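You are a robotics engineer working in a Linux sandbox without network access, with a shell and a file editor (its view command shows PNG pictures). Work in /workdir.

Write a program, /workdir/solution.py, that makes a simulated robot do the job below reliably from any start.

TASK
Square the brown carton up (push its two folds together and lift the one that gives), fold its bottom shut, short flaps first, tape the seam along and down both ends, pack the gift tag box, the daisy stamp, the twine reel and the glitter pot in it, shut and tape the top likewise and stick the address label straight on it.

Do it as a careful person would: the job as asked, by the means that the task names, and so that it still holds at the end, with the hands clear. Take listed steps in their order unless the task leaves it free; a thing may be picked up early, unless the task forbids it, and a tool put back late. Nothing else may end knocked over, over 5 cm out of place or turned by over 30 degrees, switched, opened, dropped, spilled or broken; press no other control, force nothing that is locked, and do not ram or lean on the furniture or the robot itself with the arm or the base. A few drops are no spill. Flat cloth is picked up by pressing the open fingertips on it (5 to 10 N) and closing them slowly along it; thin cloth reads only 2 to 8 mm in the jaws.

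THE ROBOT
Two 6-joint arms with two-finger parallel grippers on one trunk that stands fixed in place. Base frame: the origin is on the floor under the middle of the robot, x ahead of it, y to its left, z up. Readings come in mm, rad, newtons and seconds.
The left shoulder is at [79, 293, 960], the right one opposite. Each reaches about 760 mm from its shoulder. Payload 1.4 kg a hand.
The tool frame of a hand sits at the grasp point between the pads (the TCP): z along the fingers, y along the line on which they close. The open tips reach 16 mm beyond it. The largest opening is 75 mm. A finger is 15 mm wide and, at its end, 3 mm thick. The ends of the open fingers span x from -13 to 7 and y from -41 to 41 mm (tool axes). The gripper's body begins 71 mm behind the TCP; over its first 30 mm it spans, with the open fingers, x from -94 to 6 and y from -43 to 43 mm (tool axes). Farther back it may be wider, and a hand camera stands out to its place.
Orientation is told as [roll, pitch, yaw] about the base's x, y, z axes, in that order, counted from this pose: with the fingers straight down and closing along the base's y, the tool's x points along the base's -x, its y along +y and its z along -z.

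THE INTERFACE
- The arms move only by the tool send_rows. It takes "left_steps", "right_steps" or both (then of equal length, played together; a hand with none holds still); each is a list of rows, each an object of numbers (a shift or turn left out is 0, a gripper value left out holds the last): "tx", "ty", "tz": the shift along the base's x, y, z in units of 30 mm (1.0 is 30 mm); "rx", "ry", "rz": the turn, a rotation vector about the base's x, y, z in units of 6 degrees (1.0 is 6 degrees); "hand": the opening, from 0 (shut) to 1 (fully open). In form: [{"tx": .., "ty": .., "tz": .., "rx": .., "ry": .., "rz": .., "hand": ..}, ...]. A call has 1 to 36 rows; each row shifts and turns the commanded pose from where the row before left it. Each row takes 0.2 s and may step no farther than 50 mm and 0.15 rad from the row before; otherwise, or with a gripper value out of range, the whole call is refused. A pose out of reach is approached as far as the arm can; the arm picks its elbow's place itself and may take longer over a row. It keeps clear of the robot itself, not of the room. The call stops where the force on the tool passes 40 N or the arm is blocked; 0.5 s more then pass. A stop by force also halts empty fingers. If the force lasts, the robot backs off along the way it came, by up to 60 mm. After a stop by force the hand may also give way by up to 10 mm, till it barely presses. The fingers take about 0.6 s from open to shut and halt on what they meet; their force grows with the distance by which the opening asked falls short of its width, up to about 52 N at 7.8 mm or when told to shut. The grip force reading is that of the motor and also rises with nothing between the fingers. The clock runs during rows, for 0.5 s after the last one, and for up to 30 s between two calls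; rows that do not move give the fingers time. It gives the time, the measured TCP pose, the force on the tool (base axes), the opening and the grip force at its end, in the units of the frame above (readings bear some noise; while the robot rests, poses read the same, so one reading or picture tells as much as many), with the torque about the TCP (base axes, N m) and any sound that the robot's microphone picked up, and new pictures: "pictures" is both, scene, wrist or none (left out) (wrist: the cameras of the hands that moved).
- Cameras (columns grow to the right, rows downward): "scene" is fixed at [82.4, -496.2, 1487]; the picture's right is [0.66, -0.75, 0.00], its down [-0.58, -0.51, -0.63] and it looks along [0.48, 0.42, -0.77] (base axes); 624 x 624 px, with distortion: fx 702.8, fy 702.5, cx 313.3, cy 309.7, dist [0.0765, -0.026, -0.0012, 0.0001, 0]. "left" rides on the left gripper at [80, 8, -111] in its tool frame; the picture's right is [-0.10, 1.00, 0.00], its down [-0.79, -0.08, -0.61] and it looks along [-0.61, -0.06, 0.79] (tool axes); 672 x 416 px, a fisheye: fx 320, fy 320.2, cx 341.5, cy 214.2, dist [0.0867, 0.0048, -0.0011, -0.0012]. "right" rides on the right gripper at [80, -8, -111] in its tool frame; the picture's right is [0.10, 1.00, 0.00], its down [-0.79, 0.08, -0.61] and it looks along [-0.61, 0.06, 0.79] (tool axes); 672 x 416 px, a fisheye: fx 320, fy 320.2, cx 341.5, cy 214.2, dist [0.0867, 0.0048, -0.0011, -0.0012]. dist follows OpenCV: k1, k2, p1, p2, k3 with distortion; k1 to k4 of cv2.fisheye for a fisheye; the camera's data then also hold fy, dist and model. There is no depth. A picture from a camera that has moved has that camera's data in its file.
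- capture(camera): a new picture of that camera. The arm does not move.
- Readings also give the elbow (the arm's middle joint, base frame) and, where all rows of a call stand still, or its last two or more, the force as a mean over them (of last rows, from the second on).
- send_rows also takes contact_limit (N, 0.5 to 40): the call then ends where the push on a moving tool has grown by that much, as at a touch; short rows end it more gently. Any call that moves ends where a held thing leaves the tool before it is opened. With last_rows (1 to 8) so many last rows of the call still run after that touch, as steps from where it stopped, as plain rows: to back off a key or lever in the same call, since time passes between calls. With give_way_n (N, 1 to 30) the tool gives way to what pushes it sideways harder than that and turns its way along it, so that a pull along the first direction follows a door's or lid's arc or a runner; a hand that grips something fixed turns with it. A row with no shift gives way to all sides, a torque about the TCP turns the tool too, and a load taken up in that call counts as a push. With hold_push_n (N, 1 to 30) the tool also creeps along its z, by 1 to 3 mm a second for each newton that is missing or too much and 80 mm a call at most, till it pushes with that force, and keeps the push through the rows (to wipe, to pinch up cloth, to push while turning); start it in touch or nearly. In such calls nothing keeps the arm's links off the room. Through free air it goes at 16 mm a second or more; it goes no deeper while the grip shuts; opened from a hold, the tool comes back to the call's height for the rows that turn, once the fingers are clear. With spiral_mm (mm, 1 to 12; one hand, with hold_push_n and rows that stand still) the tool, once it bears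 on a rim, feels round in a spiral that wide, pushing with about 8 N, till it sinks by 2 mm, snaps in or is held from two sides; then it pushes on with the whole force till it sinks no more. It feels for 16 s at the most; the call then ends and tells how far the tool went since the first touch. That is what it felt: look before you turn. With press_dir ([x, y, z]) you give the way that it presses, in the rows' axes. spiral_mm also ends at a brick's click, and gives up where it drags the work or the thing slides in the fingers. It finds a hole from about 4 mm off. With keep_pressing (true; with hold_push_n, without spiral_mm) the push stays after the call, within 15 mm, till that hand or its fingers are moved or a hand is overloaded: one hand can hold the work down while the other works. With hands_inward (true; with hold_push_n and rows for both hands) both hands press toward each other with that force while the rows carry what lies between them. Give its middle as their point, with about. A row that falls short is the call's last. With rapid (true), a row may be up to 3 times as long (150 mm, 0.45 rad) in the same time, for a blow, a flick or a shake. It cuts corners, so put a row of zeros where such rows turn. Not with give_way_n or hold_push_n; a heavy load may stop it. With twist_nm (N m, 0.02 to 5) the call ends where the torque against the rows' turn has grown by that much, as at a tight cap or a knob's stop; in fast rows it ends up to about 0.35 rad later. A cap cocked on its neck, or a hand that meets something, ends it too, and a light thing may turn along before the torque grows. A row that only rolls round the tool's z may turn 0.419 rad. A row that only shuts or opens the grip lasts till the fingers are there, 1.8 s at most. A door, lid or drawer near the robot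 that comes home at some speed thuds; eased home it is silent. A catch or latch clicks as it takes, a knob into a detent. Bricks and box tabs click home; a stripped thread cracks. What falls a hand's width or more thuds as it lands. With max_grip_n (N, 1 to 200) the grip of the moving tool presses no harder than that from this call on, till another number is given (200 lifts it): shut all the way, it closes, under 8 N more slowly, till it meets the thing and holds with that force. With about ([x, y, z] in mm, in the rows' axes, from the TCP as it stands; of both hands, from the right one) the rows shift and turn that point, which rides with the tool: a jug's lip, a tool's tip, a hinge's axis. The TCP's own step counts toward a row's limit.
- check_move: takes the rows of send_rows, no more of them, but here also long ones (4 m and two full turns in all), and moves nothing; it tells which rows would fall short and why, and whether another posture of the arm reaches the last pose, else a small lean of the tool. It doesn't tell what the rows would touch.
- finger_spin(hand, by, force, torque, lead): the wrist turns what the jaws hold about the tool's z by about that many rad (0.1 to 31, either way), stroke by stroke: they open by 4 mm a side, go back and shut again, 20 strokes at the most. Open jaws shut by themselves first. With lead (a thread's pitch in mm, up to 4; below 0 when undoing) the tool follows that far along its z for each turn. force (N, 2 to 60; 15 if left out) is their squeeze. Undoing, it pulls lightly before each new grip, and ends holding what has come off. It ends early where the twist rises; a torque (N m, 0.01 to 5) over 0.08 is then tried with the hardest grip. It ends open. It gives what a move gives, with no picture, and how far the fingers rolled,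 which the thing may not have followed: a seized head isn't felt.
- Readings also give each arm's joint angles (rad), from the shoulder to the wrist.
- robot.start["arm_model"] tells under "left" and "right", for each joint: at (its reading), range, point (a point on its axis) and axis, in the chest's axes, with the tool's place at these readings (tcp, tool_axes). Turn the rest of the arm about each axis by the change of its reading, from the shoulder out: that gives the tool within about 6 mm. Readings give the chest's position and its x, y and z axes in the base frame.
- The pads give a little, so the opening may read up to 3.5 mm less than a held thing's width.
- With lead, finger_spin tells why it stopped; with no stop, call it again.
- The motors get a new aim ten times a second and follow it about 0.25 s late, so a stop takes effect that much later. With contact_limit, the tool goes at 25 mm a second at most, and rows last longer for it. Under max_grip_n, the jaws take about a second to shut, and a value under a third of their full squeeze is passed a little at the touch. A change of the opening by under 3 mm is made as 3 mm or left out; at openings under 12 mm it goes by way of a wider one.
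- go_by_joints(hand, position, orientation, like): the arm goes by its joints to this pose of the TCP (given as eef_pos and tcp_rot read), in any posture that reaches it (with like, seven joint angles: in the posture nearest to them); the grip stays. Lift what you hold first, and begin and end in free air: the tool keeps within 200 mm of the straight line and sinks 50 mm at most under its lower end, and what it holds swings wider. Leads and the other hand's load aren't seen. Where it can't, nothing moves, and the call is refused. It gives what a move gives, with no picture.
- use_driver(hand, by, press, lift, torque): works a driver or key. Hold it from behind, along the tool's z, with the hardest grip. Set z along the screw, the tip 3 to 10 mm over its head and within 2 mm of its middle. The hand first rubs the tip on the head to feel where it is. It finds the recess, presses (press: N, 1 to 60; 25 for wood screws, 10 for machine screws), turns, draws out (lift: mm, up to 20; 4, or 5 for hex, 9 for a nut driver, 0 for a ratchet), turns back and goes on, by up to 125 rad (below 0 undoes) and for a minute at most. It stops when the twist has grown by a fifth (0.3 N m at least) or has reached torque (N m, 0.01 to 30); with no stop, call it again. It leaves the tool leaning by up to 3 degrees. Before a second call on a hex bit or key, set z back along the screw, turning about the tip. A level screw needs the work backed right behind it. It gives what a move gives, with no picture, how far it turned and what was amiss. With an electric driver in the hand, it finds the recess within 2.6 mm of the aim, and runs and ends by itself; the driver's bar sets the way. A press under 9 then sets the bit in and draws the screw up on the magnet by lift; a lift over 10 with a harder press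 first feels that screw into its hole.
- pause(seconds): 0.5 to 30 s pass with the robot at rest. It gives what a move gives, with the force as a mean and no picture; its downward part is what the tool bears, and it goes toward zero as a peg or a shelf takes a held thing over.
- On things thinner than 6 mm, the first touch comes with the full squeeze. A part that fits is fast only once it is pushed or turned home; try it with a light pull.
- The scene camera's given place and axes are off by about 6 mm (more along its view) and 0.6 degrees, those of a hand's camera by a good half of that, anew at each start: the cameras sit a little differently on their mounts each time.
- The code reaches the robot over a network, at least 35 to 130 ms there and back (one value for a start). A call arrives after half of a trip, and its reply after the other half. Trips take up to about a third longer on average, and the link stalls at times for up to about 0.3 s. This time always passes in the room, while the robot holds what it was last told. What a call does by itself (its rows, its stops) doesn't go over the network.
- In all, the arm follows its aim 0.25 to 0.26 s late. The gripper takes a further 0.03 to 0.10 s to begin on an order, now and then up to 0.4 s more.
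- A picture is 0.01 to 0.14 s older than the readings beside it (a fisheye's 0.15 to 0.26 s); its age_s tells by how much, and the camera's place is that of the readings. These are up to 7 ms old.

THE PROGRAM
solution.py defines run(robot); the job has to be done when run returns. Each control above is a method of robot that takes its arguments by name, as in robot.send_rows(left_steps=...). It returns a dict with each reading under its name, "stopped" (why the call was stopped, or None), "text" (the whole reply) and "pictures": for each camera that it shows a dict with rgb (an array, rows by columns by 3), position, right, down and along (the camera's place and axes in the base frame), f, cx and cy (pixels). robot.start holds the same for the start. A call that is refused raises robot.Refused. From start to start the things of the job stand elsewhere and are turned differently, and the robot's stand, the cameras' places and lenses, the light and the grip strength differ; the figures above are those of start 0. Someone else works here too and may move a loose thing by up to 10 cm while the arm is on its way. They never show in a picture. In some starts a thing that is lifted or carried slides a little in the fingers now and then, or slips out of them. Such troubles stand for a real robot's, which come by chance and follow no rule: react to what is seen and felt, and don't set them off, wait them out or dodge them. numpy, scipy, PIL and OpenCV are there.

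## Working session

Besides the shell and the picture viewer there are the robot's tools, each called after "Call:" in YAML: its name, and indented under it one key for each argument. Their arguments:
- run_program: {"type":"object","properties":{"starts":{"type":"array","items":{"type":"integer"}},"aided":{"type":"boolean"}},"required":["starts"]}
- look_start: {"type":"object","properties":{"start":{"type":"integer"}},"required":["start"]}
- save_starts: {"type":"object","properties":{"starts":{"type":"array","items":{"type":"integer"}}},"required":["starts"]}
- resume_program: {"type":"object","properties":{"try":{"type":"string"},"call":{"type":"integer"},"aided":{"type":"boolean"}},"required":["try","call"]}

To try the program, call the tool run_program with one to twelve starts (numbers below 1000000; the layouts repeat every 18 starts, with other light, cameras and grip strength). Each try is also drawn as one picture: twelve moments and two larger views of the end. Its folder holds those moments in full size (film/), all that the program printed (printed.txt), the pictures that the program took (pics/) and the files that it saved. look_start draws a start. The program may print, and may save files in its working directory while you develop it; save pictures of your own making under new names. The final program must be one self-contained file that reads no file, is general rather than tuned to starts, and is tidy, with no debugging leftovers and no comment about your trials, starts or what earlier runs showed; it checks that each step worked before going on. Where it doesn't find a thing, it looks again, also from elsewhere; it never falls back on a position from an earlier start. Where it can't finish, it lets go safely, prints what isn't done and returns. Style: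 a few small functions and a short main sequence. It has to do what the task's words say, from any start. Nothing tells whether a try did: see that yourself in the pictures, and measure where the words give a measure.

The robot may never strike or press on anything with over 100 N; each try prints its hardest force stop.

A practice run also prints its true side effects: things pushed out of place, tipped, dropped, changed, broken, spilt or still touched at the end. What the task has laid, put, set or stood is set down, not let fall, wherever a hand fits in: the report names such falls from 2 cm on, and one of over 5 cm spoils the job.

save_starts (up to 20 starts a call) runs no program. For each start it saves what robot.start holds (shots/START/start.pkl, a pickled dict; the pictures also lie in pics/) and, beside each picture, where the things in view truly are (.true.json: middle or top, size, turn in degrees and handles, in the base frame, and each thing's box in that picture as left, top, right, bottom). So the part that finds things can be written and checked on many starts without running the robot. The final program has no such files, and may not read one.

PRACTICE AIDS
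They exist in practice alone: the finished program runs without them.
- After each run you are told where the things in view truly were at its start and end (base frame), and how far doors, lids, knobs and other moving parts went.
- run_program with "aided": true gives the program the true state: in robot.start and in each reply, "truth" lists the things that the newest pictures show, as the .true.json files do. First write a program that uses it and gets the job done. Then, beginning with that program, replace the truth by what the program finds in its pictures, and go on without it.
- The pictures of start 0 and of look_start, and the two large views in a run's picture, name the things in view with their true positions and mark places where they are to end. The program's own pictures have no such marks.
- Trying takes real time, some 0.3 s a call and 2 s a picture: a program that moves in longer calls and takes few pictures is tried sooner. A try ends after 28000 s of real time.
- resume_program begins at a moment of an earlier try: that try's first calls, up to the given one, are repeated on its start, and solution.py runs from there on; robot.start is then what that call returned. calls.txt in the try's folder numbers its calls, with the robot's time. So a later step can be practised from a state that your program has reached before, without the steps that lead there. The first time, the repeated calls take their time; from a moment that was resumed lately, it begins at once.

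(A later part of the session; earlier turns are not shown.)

```bash
cd /workdir; cat src/a_geom.py src/b_arm.py src/b_room.py
```

```text
import copy
import itertools
import re

import cv2
import numpy as np
from scipy import ndimage, stats
from scipy.optimize import least_squares
from scipy.spatial import cKDTree
from scipy.spatial.transform import Rotation

TABLE = 740.0
X, Y, Z = np.eye(3)
DOWN = np.diag([-1.0, 1.0, -1.0])


class Trouble(Exception):
    """A step could not be done."""


# ---------------------------------------------------------------- geometry

def vec(*values):
    return np.array(values, float)


def unit(v):
    return v / np.linalg.norm(v, axis=-1, keepdims=True)


def turn(axis, degrees):
    """The rotation about an axis by one angle, or by each of many."""
    K, a = np.cross(np.eye(3), axis), np.radians(degrees)[..., None, None]
    return np.eye(3) + np.sin(a) * K + (1 - np.cos(a)) * (K @ K)


def rotvec(R):
    return Rotation.from_matrix(R).as_rotvec()


def pose(p=(0, 0, 0), R=np.eye(3)):
    T = np.zeros(np.broadcast_shapes(np.shape(p)[:-1], R.shape[:-2]) + (4, 4))
    T[..., :3, :3], T[..., :3, 3], T[..., 3, 3] = R, p, 1
    return T


def inv(T):
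    return np.linalg.inv(T)


def apply(T, points):
    return np.asarray(points, float) @ T[:3, :3].T + T[:3, 3]


def nudge(six):
    """The small motion given by a shift (mm) and a rotation vector (rad)."""
    return pose(six[:3], Rotation.from_rotvec(six[3:6]).as_matrix())


def flat_pose(x, y, degrees, z=TABLE):
    return pose(np.stack(np.broadcast_arrays(x, y, z), -1), turn(Z, degrees))


def heading(T):
    return np.degrees(np.arctan2(T[1, 0], T[0, 0]))


def wrap(degrees, period=360):
    return (degrees + period / 2) % period - period / 2


def between(A, B, share):
    R = Rotation.from_rotvec(share * rotvec(B[:3, :3] @ A[:3, :3].T)).as_matrix() @ A[:3, :3]
    return pose(A[:3, 3] + share * (B[:3, 3] - A[:3, 3]), R)


def slide(start, goal, shares):
    return np.array([between(start, goal, share) for share in shares])


def gap(A, B):
    """Distance (mm) and angle (degrees) from one pose to another."""
    return vec(np.linalg.norm(B[:3, 3] - A[:3, 3]), np.degrees(np.linalg.norm(rotvec(B[:3, :3] @ A[:3, :3].T))))


def within(A, B, mm, degrees):
    return all(gap(A, B) < (mm, degrees))


class View:
    """A picture with the lens and the place of its camera."""

    def __init__(self, picture, T=None, gains=1):
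        self.rgb = picture["rgb"]
        self.tint(gains)
        self.focal = vec(picture["f"], picture["fy"])
        self.centre = vec(picture["cx"], picture["cy"])
        self.dist = np.array(picture["dist"], float)
        self.fisheye = picture["model"] == "fisheye"
        axes = np.column_stack([picture[k] for k in ("right", "down", "along")])
        self.told = pose(picture["position"], Rotation.from_matrix(axes).as_matrix())
        self.T = self.told if T is None else T
        self.clear = np.ones(self.rgb.shape[:2], np.float32)

    def tint(self, gains):
        self.rgb = np.clip(self.rgb * np.float32(gains), 0, 255).astype(np.uint8)

    def cover(self, centres, radii):
        """Marks the parts of the picture that these balls hide."""
        for pixel, size in zip(self.project(centres), radii * self.focal[0] / np.linalg.norm(centres - self.T[:3, 3], axis=1)):
            cv2.circle(self.clear, tuple(map(int, pixel)), int(size), 0, -1)

    def project(self, points, T=None):
        """Pixels of points; those behind the camera land far outside the picture."""
        p = apply(inv(self.T if T is None else T), points)
        x, y, z = p[..., 0], p[..., 1], p[..., 2]
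        k = self.dist
        if self.fisheye:
            r = np.hypot(x, y) + 1e-9
            a = np.arctan2(r, z)
            s = a * (1 + k[0] * a**2 + k[1] * a**4 + k[2] * a**6 + k[3] * a**8) / r
            u, v, seen = x * s, y * s, a < 1.35
        else:
            x, y = x / np.maximum(z, 1), y / np.maximum(z, 1)
            r2 = x * x + y * y
            s = 1 + k[0] * r2 + k[1] * r2**2 + k[4] * r2**3
            u = x * s + 2 * k[2] * x * y + k[3] * (r2 + 2 * x * x)
            v = y * s + k[2] * (r2 + 2 * y * y) + 2 * k[3] * x * y
            seen = r2 < 1.2
        return np.where(seen[..., None], np.stack([u, v], -1) * self.focal + self.centre, -9999.0)

    def rays(self, pixels):
        K = vec(self.focal[0], 0, self.centre[0], 0, self.focal[1], self.centre[1], 0, 0, 1).reshape(3, 3)
        undistort = cv2.fisheye.undistortPoints if self.fisheye else cv2.undistortPoints
        xy = undistort(np.asarray(pixels, float).reshape(-1, 1, 2), K, self.dist).reshape(-1, 2)
        return unit(np.column_stack([xy, np.ones(len(xy))])) @ self.T[:3, :3].T

    def at_height(self, pixels, z):
        d = self.rays(pixels)
        return self.T[:3, 3] + d * ((z - self.T[2, 3]) / d[:, 2:])

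    def sample(self, image, points, T=None):
        px = self.project(points, T).astype(np.float32)
        px = px.reshape(px.shape[0], -1, 2)
        out = cv2.remap(image, px[..., 0], px[..., 1], cv2.INTER_LINEAR)
        return out.reshape(np.shape(points)[:-1] + image.shape[2:])

    def rectify(self, image, plane, xs, ys):
        """The image as it falls on the x-y plane of a frame: rows follow ys, columns xs."""
        gx, gy = np.meshgrid(xs, ys)
        return self.sample(image, apply(plane, np.stack([gx, gy, 0 * gx], -1)))


# ---------------------------------------------------------------- arms

LINKS = vec([0, 0, 0], [20, 0, 0], [0, 0, 264], [245, 0, 60], [74, 0, 0], [0, 0, 0])
AXES = vec(Z, Y, Y, Y, Z, X)
FLANGE = pose((166.3, 0, -44), vec([0, 0, 1], [0, 1, 0], [-1, 0, 0]))
LOW = vec(-2.5, -1.536, -1.536, -1.536, -1.536, -2.06)
HIGH = vec(2.5, 2.06, 1.483, 1.536, 1.536, 2.06)
MASSES = vec(0, 1.3, 0.9, 0.46, 0.35, 0.8)
CENTRES = vec([0, 0, 0], [0, 0, 132], [125, 0, 55], [60, 0, 0], [10, 0, 0], [80, 0, 0])
SAG = np.radians([0.07, 0.07, 0.06, 0.3, 0.45, 0.45])
STIFFNESS = vec(80, 80, 80, 10, 10, 10)
FRICTION = np.radians([0.22, 0.55, 0.4, 0.4, 0.35, 0.35])
TIP = vec(-3, 0, 16)
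# Spread of an arm's unknowns: joint offsets, camera mount, stand, sag.
SPREAD = np.r_[np.radians([0.4, 0.4, 0.4, 2.5, 2.5, 2.5]), [2.5] * 3, [0.005] * 3, 15, 15, 3, 0.001, 0.001, 0.006, SAG * 0.3]


class Arm:
    """One arm: its kinematics, the errors of its readings and the pose that it was last told."""

    def __init__(self, side):
        self.side = side
        self.sign = 1 if side == "right" else -1
        self.base = vec(60, -300 * self.sign, 960)
        self.aim = None
        self.opening = 1.0
        self.errors, self.gains = np.zeros(len(SPREAD)), 1
        self.goal, self.push, self.slack = None, np.zeros(3), np.zeros(6)
        self.unload()

    def unload(self):
        """Forgets what the hand holds: its name, the grip on it, where it was taken, the balls that cover it and its weight."""
        self.load = self.grip = self.taken_at = None
        self.held, self.weight, self.weight_at, self.point = np.zeros((0, 4)), 0.0, TIP, TIP

    def read(self, reply):
        def get(name):
            return np.array(reply[f"{self.side}_{name}"], float)

        self.reading = pose(get("eef_pos"), Rotation.from_euler("xyz", get("tcp_rot")).as_matrix() @ DOWN)
        self.force, self.width = get("wrist_force"), float(get("gripper_width"))
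        q = get("joint angles")
        self.q = vec(self.sign * q[0], q[1], q[3] - np.pi / 2, q[4], self.sign * (np.pi / 2 - q[5]), self.sign * q[6])
        if self.aim is None:
            self.aim = self.goal = self.reading
            self.wanted = self.q

    def frames(self, q):
        """The poses of the six links and of the tool."""
        out = [pose(self.base)]
        for k in range(6):
            out.append(out[-1] @ pose(LINKS[k], turn(AXES[k], np.degrees(q[..., k]))))
        return out[1:] + [out[-1] @ FLANGE]

    def joints(self, T):
        """Joint angles for tool poses, and their least distance from a limit (negative: out of reach)."""
        W = T @ inv(FLANGE)
        x, y, z = np.moveaxis(W[..., :3, 3] - self.base, -1, 0)
        yaw = np.arctan2(y, x)
        R = turn(Z, -np.degrees(yaw)) @ W[..., :3, :3]
        swing = np.arcsin(np.clip(R[..., 1, 0], -1, 1))
        pitch = (np.arctan2(-R[..., 2, 0], R[..., 0, 0]) + np.pi / 2) % (2 * np.pi) - np.pi / 2
        roll = np.arctan2(-R[..., 1, 2], R[..., 1, 1])
        r, h = np.hypot(x, y) - 20 - 74 * np.cos(pitch), z + 74 * np.sin(pitch)
        upper, fore, span = 264.0, np.hypot(245, 60), np.hypot(r, h)
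        bend = np.arccos(np.clip((span**2 - upper**2 - fore**2) / (2 * upper * fore), -1, 1))
        shoulder = np.arctan2(r, h) - np.arctan2(fore * np.sin(bend), upper + fore * np.cos(bend))
        elbow = bend - np.arctan2(245, 60)
        q = np.stack([yaw, shoulder, elbow, pitch - shoulder - elbow, swing, roll], -1)
        low, high = LOW + np.maximum(self.errors[:6], 0), HIGH + np.minimum(self.errors[:6], 0)
        return q, np.minimum(np.minimum(q - low, high - q).min(-1), (upper + fore - 2 - span) / 100)

    def weight_torques(self, q):
        frames = np.array(self.frames(q)[:6])
        centres = np.einsum("nij,nj->ni", frames[:, :3, :3], CENTRES) + frames[:, :3, 3]
        outer = np.triu(np.ones((6, 6))) * MASSES
        moments = outer @ centres - outer.sum(1)[:, None] * frames[:, :3, 3]
        return np.einsum("ni,nij,nj->n", np.cross(moments, -0.00981 * Z), frames[:, :3, :3], AXES)

    def true(self, told=None, errors=None):
        """Where the tool really is when it reads the pose told."""
        e = self.errors if errors is None else errors
        q = self.joints(self.reading if told is None else told)[0]
        T = self.frames(q + e[:6] + (SAG + e[18:]) * self.weight_torques(q))[-1]
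        return pose(self.base) @ nudge(e[12:18]) @ pose(-self.base) @ T

    def told(self, T):
        """The reading at which the tool really has the pose T."""
        told = T
        for _ in range(3):
            told = told @ inv(self.true(told)) @ T
        return told

    def torques(self, q):
        """The joint torques (N m) that the push and the thing held ask for."""
        return (self.levers(q, self.point) @ self.push + self.levers(q, self.weight_at) @ Z * self.weight) / 1000

    def command(self, T, push):
        """The pose to tell, so that the soft joints bring the tool to T and it pushes there with this force."""
        q = self.joints(self.told(T))[0]
        self.slack = np.clip(self.slack + 4 * (q - self.wanted), -FRICTION, FRICTION)
        self.goal, self.push, self.wanted = T, push, q
        if push.any():
            self.push = push * min((self.strength(q, unit(push)) - self.weight * unit(push)[2]) / np.linalg.norm(push), 1)
        return self.frames(q + self.slack + self.torques(q) * (1 / STIFFNESS + SAG))[-1]

    def levers(self, q, point):
        """How a point of the tool moves (mm) as each joint turns."""
        frames = np.stack(self.frames(q), -3)
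        axes = np.einsum("...nij,nj->...ni", frames[..., :6, :3, :3], AXES)
        return np.cross(axes, (frames[..., 6:, :3, :3] @ point + frames[..., 6:, :3, 3]) - frames[..., :6, :3, 3])

    def strength(self, q, way):
        """The hardest push (N) for which the hand does not trail its command so far that the arm counts as blocked."""
        turns = self.levers(q, self.point) @ way * (1 / STIFFNESS + SAG) / 1000
        give = np.linalg.norm(np.einsum("...n,...ni->...i", turns, self.levers(q, np.zeros(3))), axis=-1)
        return 60 / np.maximum(give - 3.1, 2.05)

    def accept(self):
        """Takes the place at which the hand has come to rest in free air as the one that was asked for."""
        self.goal, self.push = self.now(), np.zeros(3)
        self.wanted = self.joints(self.told(self.goal))[0]
        self.aim = self.command(self.goal, self.push)

    def now(self):
        """Where the tool really is, with the give of the links under its load."""
        return self.true(self.frames(self.q - SAG * self.torques(self.q))[-1])

    def lag(self, but=np.zeros(3)):
        """How far the working point is short of its goal, and the further push that would take it there, but for their parts along a direction."""
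        levers, rest = self.levers(self.q, self.point), np.eye(3) - np.outer(but, but)
        short = rest @ (apply(self.goal, self.point) - apply(self.now(), self.point))
        return short, rest @ np.linalg.solve(levers.T * (1 / STIFFNESS + SAG) @ levers / 1000 + np.eye(3), short)

    def camera(self, view, reading, errors=None):
        e = self.errors if errors is None else errors
        return self.true(reading, e) @ inv(reading) @ view.told @ nudge(e[6:12])

    def margin(self, T):
        return self.joints(T)[1]

    def bearing(self, p):
        return np.degrees(np.arctan2(p[1] - self.base[1], p[0] - self.base[0]))


def facing(along, camera_side):
    """The tool's axes with the fingers along one direction and the camera on the given side."""
    z = unit(vec(*along))
    x = unit(camera_side - z * (z @ camera_side))
    return np.column_stack([x, np.cross(z, x), z])


def tip_at(point, R):
    return pose(point - R @ TIP, R)


def touch(points, normals, R):
    """Poses in which the end of the shut fingers lies on surfaces, and how steeply the fingers' sides rise from them."""
    x, y, z = np.moveaxis(np.einsum("...ij,...i->...j", R, normals), -1, 0)
    corner = np.stack([10 * np.tanh(5 * x), 3 * np.tanh(5 * y), 0 * z], -1)
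    return tip_at(points + np.einsum("...ij,...j->...i", R, corner), R), -z - 0.75 * np.maximum(x, 0) - 0.2 * np.abs(y)


# ---------------------------------------------------------------- keeping clear

# Balls (x, y, z, radius) that cover the arm: one open finger, the hand, the wrist and the two long links.
FINGER = vec([-7, 2, 13, 3], [3, 2, 13, 3], [-13, 3, 3, 4], [2, 3, 3, 5], [-21, 5, -9, 6], [1, 5, -9, 6], [-10, 6, -16, 7],
             [-33, 7, -25, 8], [-1, 7, -25, 8], [-18, 8, -32, 9], [-48, 10, -42, 11], [-3, 10, -42, 11], [-26, 12, -52, 13],
             [-80, 13, -62, 14], [-56, 14, -62, 15], [-6, 14, -62, 15])
HAND = vec(*[[x, y, -78, 18] for x in (-79, -44, -9) for y in (-30, 0, 30)], [-84, 0, -102, 16], [-44, 0, -108, 31], [-44, 0, -138, 31],
           [0, 0, -124, 9], [20, 0, -124, 9], [40, 0, -124, 9], [60, 0, -124, 9], [87, 0, -123, 22])
WRIST = vec([0, 0, 0, 42], [45, 0, 10, 42], [55, 0, 65, 45])
FOREARM = vec([0, 0, 0, 50], [60, 0, 55, 40], [120, 0, 60, 38], [180, 0, 60, 38])
UPPER_ARM = vec([0, 0, 70, 45], [0, 0, 135, 45], [0, 0, 200, 45])

# Boxes (two corners each) that cover the things, each in its own frame. The table and the room have the mat's frame.
TABLE_EDGE = -245
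SHAPES = {"table": [((TABLE_EDGE, -900, -200), (500, 640, 0))],
          "room": [((-1500, 630, -700), (700, 900, 1500)), ((70, 400, 0), (330, 630, 130)), ((130, -700, 0), (400, -430, 100))],
          "trunk": [((-300, -400, 0), (170, 400, 900)), ((-900, -900, 1380), (1200, 900, 1900))],
          "leaflet": [((0, -230, 0), (150, 230, 360))], "tray": [((-92, -92, 0), (92, 92, 14))],
          "feeder": [((-34, -62, -75), (88, 62, 1))], "label": [((-57, -38, -2), (0, 38, 3))],
          "gun": [((-153, -27, -29), (-20, -5, 16)), ((-15, -33, -29), (89, 64, 29)), ((80, -60, -29), (154, 30, 27))],
          "gift tag box": [((-35, -22.5, 0), (35, 22.5, 28))], "daisy stamp": [((-25, -18, 0), (25, 18, 25))],
          "twine reel": [((-20, -20, 0), (20, 20, 34))], "glitter pot": [((-18, -18, 0), (18, 18, 34))]}


def balls(arm, q, opening=None):
    """Centres and radii of the balls that cover an arm and what it holds."""
    parts = {6: np.vstack([FINGER, FINGER * (1, -1, 1, 1), HAND, arm.held]), 3: WRIST, 2: FOREARM, 1: UPPER_ARM}
    frames = arm.frames(q)
    centres = [part[:, :3] @ np.swapaxes(frames[k][..., :3, :3], -1, -2) + frames[k][..., None, :3, 3] for k, part in parts.items()]
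    apart = 37.5 * np.asarray(arm.opening if opening is None else opening)[..., None, None] * frames[6][..., None, :3, 1]
    centres[0][..., :32, :] += apart * np.repeat((1, -1), 16)[:, None]
    return np.concatenate(centres, -2), np.concatenate([part[:, 3] for part in parts.values()])


def block(T, low, high):
    """A box between two corners in a frame."""
    low, high = vec(*low), vec(*high)
    return inv(T @ pose((low + high) / 2)).astype(np.float32), np.abs(high - low).astype(np.float32) / 2


def blocks_of(name, T):
    return [block(T, low, high) for low, high in SHAPES[name]]


def distances(points, blocks):
    """Signed distance of each point from the nearest block."""
    points, least = points.astype(np.float32), np.float32(1e3)
    for T, half in blocks:
        beyond = np.abs(points @ np.swapaxes(T[..., :3, :3], -1, -2) + T[..., None, :3, 3]) - half
        outside = np.maximum(beyond, 0)
        deepest = np.maximum(np.maximum(beyond[..., 0], beyond[..., 1]), beyond[..., 2])
        least = np.minimum(least, np.sqrt(np.einsum("...i,...i", outside, outside)) + np.minimum(deepest, 0))
    return least


def arm_blocks(arm, T=None, opening=None):
    """Blocks that cover an arm, for the other one to avoid."""
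    frames = arm.frames(arm.joints(arm.goal if T is None else T)[0])
    wide = 37.5 * (arm.opening if opening is None else opening)
    return [block(frames[6], (-25, -wide - 8, -12), (8, wide + 8, 16)), block(frames[6], (-55, -wide - 20, -45), (8, wide + 20, -12)),
            block(frames[6], (-94, -wide - 30, -112), (8, wide + 30, -45)), block(frames[6], (-75, -30, -166), (-13, 30, -112)),
            block(frames[6], (-13, -20, -142), (105, 20, -104)), block(frames[3], (-38, -38, -38), (98, 38, 105)),
            block(frames[2], (-40, -38, 0), (245, 38, 98)), block(frames[1], (-45, -45, 0), (45, 45, 300))]


def room_left(arm, q, blocks, opening=None, touching=False):
    """The least gap between an arm and the blocks. At work, the fingertips may touch and the rest needs ever more room."""
    centres, radii = balls(arm, q, opening)
    if touching:
        radii = radii + np.r_[np.tile(np.clip((4 - FINGER[:, 2]) * 0.1, -8, 6) - 12 * (FINGER[:, 2] > 0), 2), np.full(len(radii) - 32, 6)]
    return (distances(centres, blocks) - radii).min(-1)


def orientations(step=15):
    """Tool axes in all directions that point level or downward, each at all rolls."""
    leans = [turn(Z, spin) @ turn(Y, -lean) @ turn(Z, -spin) for lean in range(0, 106, step * 2 // 3)
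             for spin in np.linspace(0, 360, int(360 / step * np.sin(np.radians(lean))) + 1, endpoint=False)]
    return (np.array(leans)[:, None] @ turn(Z, np.arange(0, 360, step)) @ DOWN).reshape(-1, 3, 3)


ORIENTATIONS = orientations()
DOWNWARD = ORIENTATIONS[ORIENTATIONS[:, 2, 2] < -0.3]
STEEP = ORIENTATIONS[touch(Z, Z, ORIENTATIONS)[1] > 0.3]
TURNS, NEIGHBOURS = cKDTree(DOWNWARD.reshape(-1, 9)).query(DOWNWARD.reshape(-1, 9), 19)
TURNS = 15 * TURNS**2


def rate(arm, paths, blocks, opening=None, touching=True):
    """Marks for paths (path, step, pose) by their distance from the joints' limits and from things: below 0 is no good."""
    q, margin = arm.joints(paths)
    marks = (margin.min(1) - 0.04) * 60
    marks[np.abs(np.diff(q, axis=1)).max((1, 2), initial=0) > 1.5] = -99
    good = marks > (0 if (marks > 1).sum() > 20 else -2)
    marks[~good] -= 50
    if good.any():
        gaps = room_left(arm, q[good], blocks, opening, touching).min(1)
        worst = np.minimum(marks[good], gaps)
        marks[good] = np.where(worst < 0, worst, 1 / (1 / (np.abs(marks[good]) + 1e-3) + 1 / (np.abs(gaps) + 1e-3) + 0.05))
    return marks


def route(arm, goal, blocks, want=30):
    """Joint angles on a clear way from where the arm is to the goal: direct, or by one or two places in between."""
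    start, end = arm.joints(arm.goal)[0], arm.joints(goal)[0]
    ends = room_left(arm, np.array([start, end]), blocks)
    spread = 0

    def clear(a, b, count=70):
        q = a[..., None, :] + np.linspace(0, 1, count)[:, None] * (b - a)[..., None, :]
        need = np.minimum(*[least - 2 + 90 * (1 - spread) * np.abs(q - at).max(-1) for least, at in zip(ends, (start, end))])
        return (room_left(arm, q, blocks) > np.minimum(need, want * (1 - spread))).all(-1)

    if clear(start, end):
        return [end]
    rng = np.random.default_rng(0)
    for spread in (0.1, 0.2, 0.3, 0.45, 0.6, 0.75):
        hands = arm.frames(start + rng.choice((0, 0, 0.2, 0.5, 0.8, 1, 1), (240, 1)) * (end - start))[-1]
        lifts = rng.normal(0, 100 * spread, (240, 3)) + rng.random((240, 1)) * (120 + 300 * spread) * Z
        turns = Rotation.from_rotvec(rng.normal(0, spread, (240, 3))).as_matrix()
        vias, margin = arm.joints(pose(lifts) @ hands @ pose(-60 * rng.random((240, 1)) * Z, turns))
        vias = vias[margin > 0.08]
        vias = vias[room_left(arm, vias, blocks) > want * (1 - spread)]
        firsts, lasts = vias[clear(start, vias, 15)], vias[clear(vias, end, 15)]
        ways = [(a, b) for a in firsts for b in lasts]
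        ways.sort(key=lambda way: np.linalg.norm(np.diff([start, *way, end], axis=0) * (2, 2, 2, 1, 1, 0.5), axis=1).sum())
        for a, b in ways[:80]:
            if clear(a, b, 15) and clear(a, b) and clear(start, a) and clear(b, end):
                return [a, b, end]
    raise Trouble(f"the {arm.side} arm found no clear way")


# A plan is (merit, mark, path): the mark tells how much room the path leaves, the merit also counts what it costs.

def best(arm, paths, blocks, opening, cost=0):
    """The plan for the best of many paths for a hand at work."""
    marks = rate(arm, paths, blocks, opening)
    merits = np.where(marks > 0, 100 + marks - cost, marks - np.asarray(cost) / 10)
    k = np.argmax(merits)
    return merits[k], marks[k], paths[k]


def cheapest(costs, stiffness):
    """The total cost and the chain of neighbouring tool axes, one a step, that costs least."""
    totals, sources = costs[:, 0], []
    for cost in costs.T[1:]:
        ways = totals[NEIGHBOURS] + stiffness * TURNS
        sources.append(np.take_along_axis(NEIGHBOURS, ways.argmin(1)[:, None], 1)[:, 0])
        totals = ways.min(1) + cost
    chosen = [totals.argmin()]
    for source in reversed(sources):
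        chosen.insert(0, source[chosen[0]])
    return totals.min(), chosen


def smoothest(arm, poses, blocks, opening, costs, stiffness=1):
    """The plan that takes at each step one of the poses (axes, step), keeping clear and turning little."""
    steps = np.arange(poses.shape[1])
    blocks = [[(T[k] if T.ndim > 2 else T, half) for T, half in blocks] for k in steps]
    marks = np.column_stack([rate(arm, poses[:, k:k + 1], blocks[k], opening) for k in steps])
    costs = costs + np.where(marks > 0, 10 / (np.abs(marks) + 0.5), 30 - 20 * marks)
    for _ in range(25):
        total, chosen = cheapest(costs, stiffness)
        path, marked = poses[chosen, steps], marks[chosen, steps]
        turns = {k: rate(arm, slide(poses[chosen[k - 1], k], path[k], (0.3, 0.7))[None], blocks[k], opening)[0] for k in steps[1:] if chosen[k] != chosen[k - 1]}
        cuts = [k for k, mark in turns.items() if mark < 0.7 * marked[k - 1:k + 1].min()]
        if not cuts or marked.min() < -3:
            break
        for k in cuts:
            costs[chosen[k - 1:k + 1], (k - 1, k)] += 2
    return 100 - total - 10 * len(cuts), min([*marked, *turns.values()]), path


def near(wanted, degrees):
    """The tool axes within an angle of the wanted ones, and how far off each is."""
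    offs = np.degrees(np.linalg.norm(rotvec(ORIENTATIONS @ wanted.T), axis=1))
    return np.concatenate([[wanted], ORIENTATIONS[offs < degrees]]), np.r_[0, offs[offs < degrees]]


def weakness(arm, T, push, way=-Z):
    """By how many newtons a hand in these poses falls short of pushing so hard."""
    return np.maximum(push - arm.strength(arm.joints(T)[0], way), 0)


def above(arm, T, height, most=15):
    """Poses so much higher, leaning outward as far as the arm needs, up to so many degrees."""
    out = T[..., :3, 3] - arm.base
    leans = Rotation.from_rotvec((np.radians(np.linspace(0, most, 4))[:, None] * unit(np.cross(out, Z))[..., None, :]).reshape(-1, 3)).as_matrix()
    poses = pose(T[..., None, :3, 3] + height * Z, leans.reshape(T.shape[:-2] + (4, 3, 3)) @ T[..., None, :3, :3])
    least = np.minimum(arm.margin(poses), 0.11).argmax(-1)
    return np.take_along_axis(poses, least[..., None, None, None], -3)[..., 0, :, :]


def lifted(T):
    return pose(40 * Z) @ T @ pose(-20 * Z)
```

```bash
cd /workdir; cat src/c_rig.py src/e_cal.py
```

```text
# ---------------------------------------------------------------- moving

def row(A, B, opening):
    step = [*(B[:3, 3] - A[:3, 3]) / 30, *np.degrees(rotvec(B[:3, :3] @ A[:3, :3].T)) / 6, opening]
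    return dict(zip(("tx", "ty", "tz", "rx", "ry", "rz", "hand"), map(float, step)))


def with_push(goal):
    return goal if isinstance(goal, tuple) else (goal, np.zeros(3))


class Rig:
    """The robot with both arms, and what it knows of the room."""

    def __init__(self, robot):
        self.robot = robot
        self.left, self.right = self.arms = Arm("left"), Arm("right")
        self.mat = self.scene_camera = self.carton = None
        self.or_else, self.unsure = [], []  # Other ways in which the carton may have come to lie, and flaps to be measured anew.
        self.places, self.homes, self.packed, self.sounds = {}, {}, {}, ""
        self.least, self.gains = -2.5, 1
        self.take(robot.start)

    def take(self, reply):
        self.reply = reply
        self.sounds += "".join(line for line in reply["text"].splitlines() if line.startswith("heard:"))
        for arm in self.arms:
            arm.read(reply)

    def heard(self, sound):
        return sound in self.sounds

    def expect(self, fact, otherwise):
        if not fact:
            raise Trouble(otherwise)

    def adopt(self, arm, merit, mark, path):
        """The path of a plan, if it leaves room enough."""
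        note("plan", arm.side, round(merit, 1), round(mark, 1))
        if mark < self.least:
            raise Trouble(f"the {arm.side} hand cannot get at its work")
        return path

    def choose(self, arm, paths, things, opening, cost=0, but=()):
        return self.adopt(arm, *best(arm, paths, self.fixtures(*things, but=but), opening, cost))

    def either(self, plans):
        """The arm that has the better plan, and its path."""
        arm = max(plans, key=lambda arm: plans[arm][0])
        return arm, self.adopt(arm, *plans[arm])

    def play(self, tracks, **options):
        """Sends poses, one a row, for one or both arms. Returns why it was stopped, if it was."""
        aims = {arm: [arm.aim] for arm in tracks}
        for poses in zip(*tracks.values()):
            n = int(np.max([gap(aims[arm][-1], T) / vec(48, 8.3) for arm, T in zip(tracks, poses)])) + 1
            for arm, T in zip(tracks, poses):
                aims[arm] += list(slide(aims[arm][-1], T, np.arange(1, n + 1) / n))
        for first in range(0, len(aims[arm]) - 1, 36):
            parts = {arm: aims[arm][first:first + 37] for arm in tracks}
            rows = {arm.side + "_steps": [row(A, B, arm.opening) for A, B in zip(part, part[1:])] for arm, part in parts.items()}
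            self.take(self.robot.send_rows(**rows, **options))
            short = re.search(r"out of reach.*?row (\d+)", self.reply["text"])
            for arm, part in parts.items():
                arm.aim = part[int(short[1]) - 1 if short else -1]
            if self.reply["stopped"]:
                note("STOPPED", self.reply["stopped"])
                for arm in self.arms:
                    arm.push = np.zeros(3)
                    arm.accept()
                    arm.aim = arm.reading
                return self.reply["stopped"]
            if short:
                note("STOPPED", "short", [gap(arm.aim, aims[arm][-1]) for arm in tracks])
                return None if all(within(arm.aim, aims[arm][-1], 35, 12) for arm in tracks) else "out of reach"
        return None

    def follow(self, paths, speed=30, **options):
        """Moves arms through true poses, each alone or with the force to push with, at speed mm a row."""
        tracks = {arm: [] for arm in paths}
        for goals in zip(*[map(with_push, path) for path in paths.values()]):
            far = np.max([(*gap(arm.goal, T), np.linalg.norm(push - arm.push)) for arm, (T, push) in zip(paths, goals)], axis=0)
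            n = int(max(far[0] / speed, far[1] / min(speed / 3, 6.5), far[2] / min(speed / 2.5, 3))) + 1
            for arm, (T, push) in zip(paths, goals):
                start, before = arm.goal, arm.push
                tracks[arm] += [arm.command(between(start, T, k / n), before + (push - before) * k / n) for k in range(1, n + 1)]
        return self.play(tracks, **options)

    def go(self, paths, speed=30, **options):
        """Like follow, where a stop means that something went wrong."""
        stopped = self.follow(paths, speed, **options)
        self.expect(not stopped, f"a hand was stopped: {stopped}")

    def move(self, goals, speed=30, within=None):
        """Moves hands through free air, and goes on correcting till they are within so many mm."""
        for _ in range(4):
            self.go({arm: [T] for arm, T in goals.items()}, speed)
            for arm in goals:
                arm.accept()
            if not within or all(gap(arm.goal, T)[0] < within for arm, T in goals.items()):
                break

    def work(self, paths, speed=10, within=5, most=7, helper=None, across=False):
        """Follows paths of (pose, push) against a resistance. Each push but the helper's is mended by up to so many newtons
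        as its hand lags, or as it lags across the push."""
        extras = {arm: np.zeros(3) for arm in paths}
        for goals in zip(*paths.values()):
            for attempt in range(3):
                stopped = self.follow({arm: [(T, push + extras[arm])] for arm, (T, push) in zip(paths, goals)}, speed)
                self.expect(attempt < 2 or not stopped, f"a hand was stopped at work: {stopped}")
                lags = {arm: arm.lag(unit(push) if across else 0 * push) for arm, (_, push) in zip(paths, goals) if arm is not helper}
                for arm, (_, more) in lags.items():
                    extra = extras[arm] + (0.5 if across else 0.8) * more
                    extras[arm] = extra / max(np.linalg.norm(extra) / most, 1) * (not stopped)
                if not stopped and all(np.linalg.norm(short) < within for short, _ in lags.values()):
                    break
            self.expect(all(np.linalg.norm(short) < 45 for short, _ in lags.values()), "a hand has lost its work")
            brief(self, *[x for arm in paths for x in (arm.side[0], arm.lag()[0], arm.push)])

    def worked_on(self, angles):
        """Notes the angles at which upper flaps should come to rest."""
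        self.carton.folds.update({(*flap, 1): angle for flap, angle in angles.items()})
        self.unsure = list(angles)

    def other(self, arm):
        return self.arms[arm is self.left]

    def fixtures(self, *things, but=()):
        """The blocks of the room, with these further ones."""
        return [part for name, T in self.places.items() if name not in but for part in blocks_of(name, T)] + list(things)

    def around(self, arm, *things):
        """All that an arm has to keep clear of on its way: the room, the carton, the other arm and these blocks."""
        return self.fixtures(*arm_blocks(self.other(arm)), *(self.carton.blocks() if self.carton else ()), *things)

    def travel(self, arm, goal, things=(), speed=40, within=None):
        """Takes a hand to a pose by a clear way."""
        q, path = arm.joints(arm.goal)[0], []
        for via in route(arm, goal, self.around(arm, *things)):
            count = int(np.abs(via - q).max() / 0.04) + 1
            poses = arm.frames(q + (via - q) * np.linspace(0, 1, count + 1)[1:, None])[-1]
            for T, following in zip(poses, [*poses[1:], None]):
                far = following is None or gap(path[-1] if path else arm.goal, following) / vec(speed, 6.5)
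                if np.max(far) >= 1:
                    path.append(T)
            q, path = via, path + path[-1:]
        self.go({arm: path}, speed)
        arm.accept()
        if within and gap(arm.goal, goal)[0] > within:
            self.move({arm: goal}, within=within)

    def grip(self, openings, rows=3, **options):
        for arm, opening in openings.items():
            arm.opening = opening
        self.play({arm: [arm.aim] * rows for arm in openings}, **options)

    def wait(self, seconds):
        self.take(self.robot.pause(seconds=seconds))

    def park(self, arm, out=0):
        self.travel(arm, pose(arm.base, turn(Z, -arm.sign * out)) @ pose((210, 0, 50), turn(Y, -15) @ DOWN), speed=45)

    def rest(self, *arms):
        """Takes hands out of the way: to a clear place on their own side, where they hide the least from the scene camera."""
        outs = np.arange(125, -21, -5)
        watched = apply(self.mat, [*itertools.product(range(-230, 91, 80), range(-380, 381, 40), (0, 170))])
        for arm in arms:
            poses = pose(arm.base, turn(Z, -arm.sign * outs)) @ pose((220, 0, 70), turn(Y, -20) @ DOWN)
            rooms = room_left(arm, arm.joints(poses)[0], self.around(arm))
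            hides = vec(*[hidden(self.scene_camera[:3, 3], watched, arm_blocks(arm, T, 1)).mean() for T in poses])
            goal = poses[np.argmax(np.minimum(rooms, 30) - 30 * ndimage.maximum_filter1d(hides, 3) - np.abs(outs - 65 - 25 * arm.sign) / 50)]
            if not within(arm.goal, goal, 30, 10):
                self.travel(arm, goal)

    def look(self, arm=None):
        """A picture of the scene camera or of a hand's camera, with the arms marked in it."""
        if arm is None:
            view = View(self.robot.capture(camera="scene")["pictures"]["scene"], self.scene_camera, self.gains)
        else:
            self.wait(0.5)
            view = View(self.robot.capture(camera=arm.side)["pictures"][arm.side], gains=arm.gains)
            view.T = arm.camera(view, arm.reading)
        for each in self.arms:
            centres, radii = balls(each, each.joints(each.now())[0], each.width / 75)
            apart = np.linalg.norm(centres - view.T[:3, 3], axis=1) > 3 * radii + 45
            view.cover(centres[apart], radii[apart] + (1 if each is arm else 5))
        return view


class Rehearsal(Rig):
    """A copy of the rig that only imagines its moves, and keeps the worst mark of its plans."""

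    def __init__(self, rig, least):
        vars(self).update(copy.deepcopy({**vars(rig), "robot": None, "reply": None}), least=least, worst=99)

    def adopt(self, arm, merit, mark, path):
        self.worst = min(self.worst, mark)
        return super().adopt(arm, merit, mark, path)

    def follow(self, paths, *_, **__):
        for arm, path in paths.items():
            arm.goal = with_push(path[-1])[0]
            arm.q = arm.joints(arm.told(arm.goal))[0]

    def move(self, goals, *_, **__):
        self.follow({arm: [T] for arm, T in goals.items()})

    def travel(self, arm, goal, things=(), **_):
        route(arm, goal, self.around(arm, *things))
        self.move({arm: goal})

    def skip(self, *_, **__):
        pass

    work = follow
    play = wait = expect = skip


def rehearsed(rig, options, step, enough=1.5):
    """The first of the options with which a step goes well in thought, or else the one with which it goes best."""
    least, chosen = rig.least + 1, None
    for option in options:
        trial = Rehearsal(rig, least)
        try:
            step(trial, option)
        except Trouble:
            continue
        least, chosen = trial.worst, option
        if least > enough:
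            break
    if chosen is None:
        raise Trouble("there is no place where the hands can do the work")
    note("rehearsed", step.__name__, [k for k, option in enumerate(options) if option is chosen], round(least, 1))
    return chosen


def survey_poses(rig, arm, mount):
    """Hand poses of varied posture from which the camera sees the bare part of the mat."""
    poses = []
    for tilt, swing, roll, height in ((5, 0, 0, 270), (10, 25, 55, 250), (25, -10, 85, 300), (0, -25, 30, 230),
                                      (30, 0, -10, 330), (5, -25, -55, 250), (20, 15, -85, 290), (0, 25, -30, 230)):
        options = []
        for more in range(0, 50, 5):
            for spot in ((60, 0), (60, 100), (60, -100), (0, 0), (0, 130), (0, -130), (-80, 130), (-80, -130)):
                target = apply(rig.mat, (*spot, 0))
                R = turn(Z, arm.bearing(target)) @ turn(Y, -tilt - more) @ turn(X, swing) @ turn(Z, roll) @ DOWN
                look = R @ mount[:3, :3] @ unit(vec(0, -0.3, 1))
                T = pose(target + look * height / max(-look[2], 0.5) * -1 - R @ mount[:3, 3], R)
                if arm.margin(T) > 0.12 and T[2, 3] > TABLE + 110 and apply(inv(rig.mat), T[:3, 3])[0] < 60 and T[0, 3] > 220:
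                    options.append((more + np.hypot(spot[0] - 60, spot[1]) / 8, T))
        if options:
            poses.append(min(options, key=lambda option: option[0])[1])
    return poses


def fit_errors(arm, shots, level_mm):
    """Fits the arm's errors to the places of its camera, which are sure to so many mm in the level. Returns the shots that agree."""
    def misses(x):
        pairs = [(view.T, arm.camera(view, reading, x * SPREAD)) for view, reading in shots]
        return np.reshape([np.r_[(B - A)[:3, 3] / (level_mm, level_mm, 0.6), rotvec((inv(A) @ B)[:3, :3]) / 0.002] for A, B in pairs], (-1, 6))

    x = np.zeros(len(SPREAD))
    for loss in ("soft_l1", "linear"):
        x = least_squares(lambda x: np.r_[misses(x).ravel(), x], x, loss=loss, max_nfev=25).x
        shots = [shot for shot, miss in zip(shots, misses(x)) if np.linalg.norm(miss) < 7]
    arm.errors = x * SPREAD
    return shots


def fit_arm(arm, shots, mat, chart):
    """Fits the arm's errors to its pictures of the mat, whose cells are told apart by all of them together. Returns how many agree."""
    shots = fit_errors(arm, [(view, reading) for view, reading in shots if lock_hand_view(view, mat)], 30)
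    if not shots:
        return 0
    offs = vec(*[(view.T - arm.camera(view, reading))[:3, 3] @ mat[:3, :2] for view, reading in shots])
    common = np.angle(np.exp(2j * np.pi * offs / GRID).sum(0)) * GRID / (2 * np.pi)
    for (view, _), cells in zip(shots, np.round((common - offs) / GRID)):
        view.T = pose(mat[:3, :2] @ cells * GRID) @ view.T
    scores = sum(outline_scores(view, mat, chart) for view, _ in shots)
    note("cells", CELLS[scores.argmax()], np.sort(scores)[-3:] - scores.max())
    for view, _ in shots:
        view.T = pose(mat[:3, :2] @ CELLS[scores.argmax()]) @ view.T
    return len(fit_errors(arm, shots, 0.6))


def calibrate(rig):
    """Measures the scene camera and both arms against the mat."""
    rig.park(rig.right, 90)
    rig.park(rig.left)
    rig.gains = 1
    scene = rig.look()
    rig.gains = balance([scene])
    scene.tint(rig.gains)
    rig.mat = find_mat(scene)
    rig.expect(rig.mat is not None, "the cutting mat was not found")
    rig.scene_camera = scene.T
    chart = mat_map(scene, rig.mat)
    for arm in rig.arms:
        rig.park(arm)
        arm.gains = 1
        mount = inv(arm.reading) @ rig.look(arm).told
        shots = []
        for T in survey_poses(rig, arm, mount):
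            rig.follow({arm: [T]}, speed=45)
            arm.accept()
            shots.append((rig.look(arm), arm.reading))
        arm.gains = balance([view for view, _ in shots])
        for view, _ in shots:
            view.tint(arm.gains)
        agree = fit_arm(arm, shots, rig.mat, chart)
        note(arm.side, len(shots), agree, np.degrees(arm.errors[:6]), arm.errors[6:9], arm.errors[12:15])
        rig.expect(agree >= 4, f"the {arm.side} arm could not be measured against the mat")
        rig.park(arm)
```

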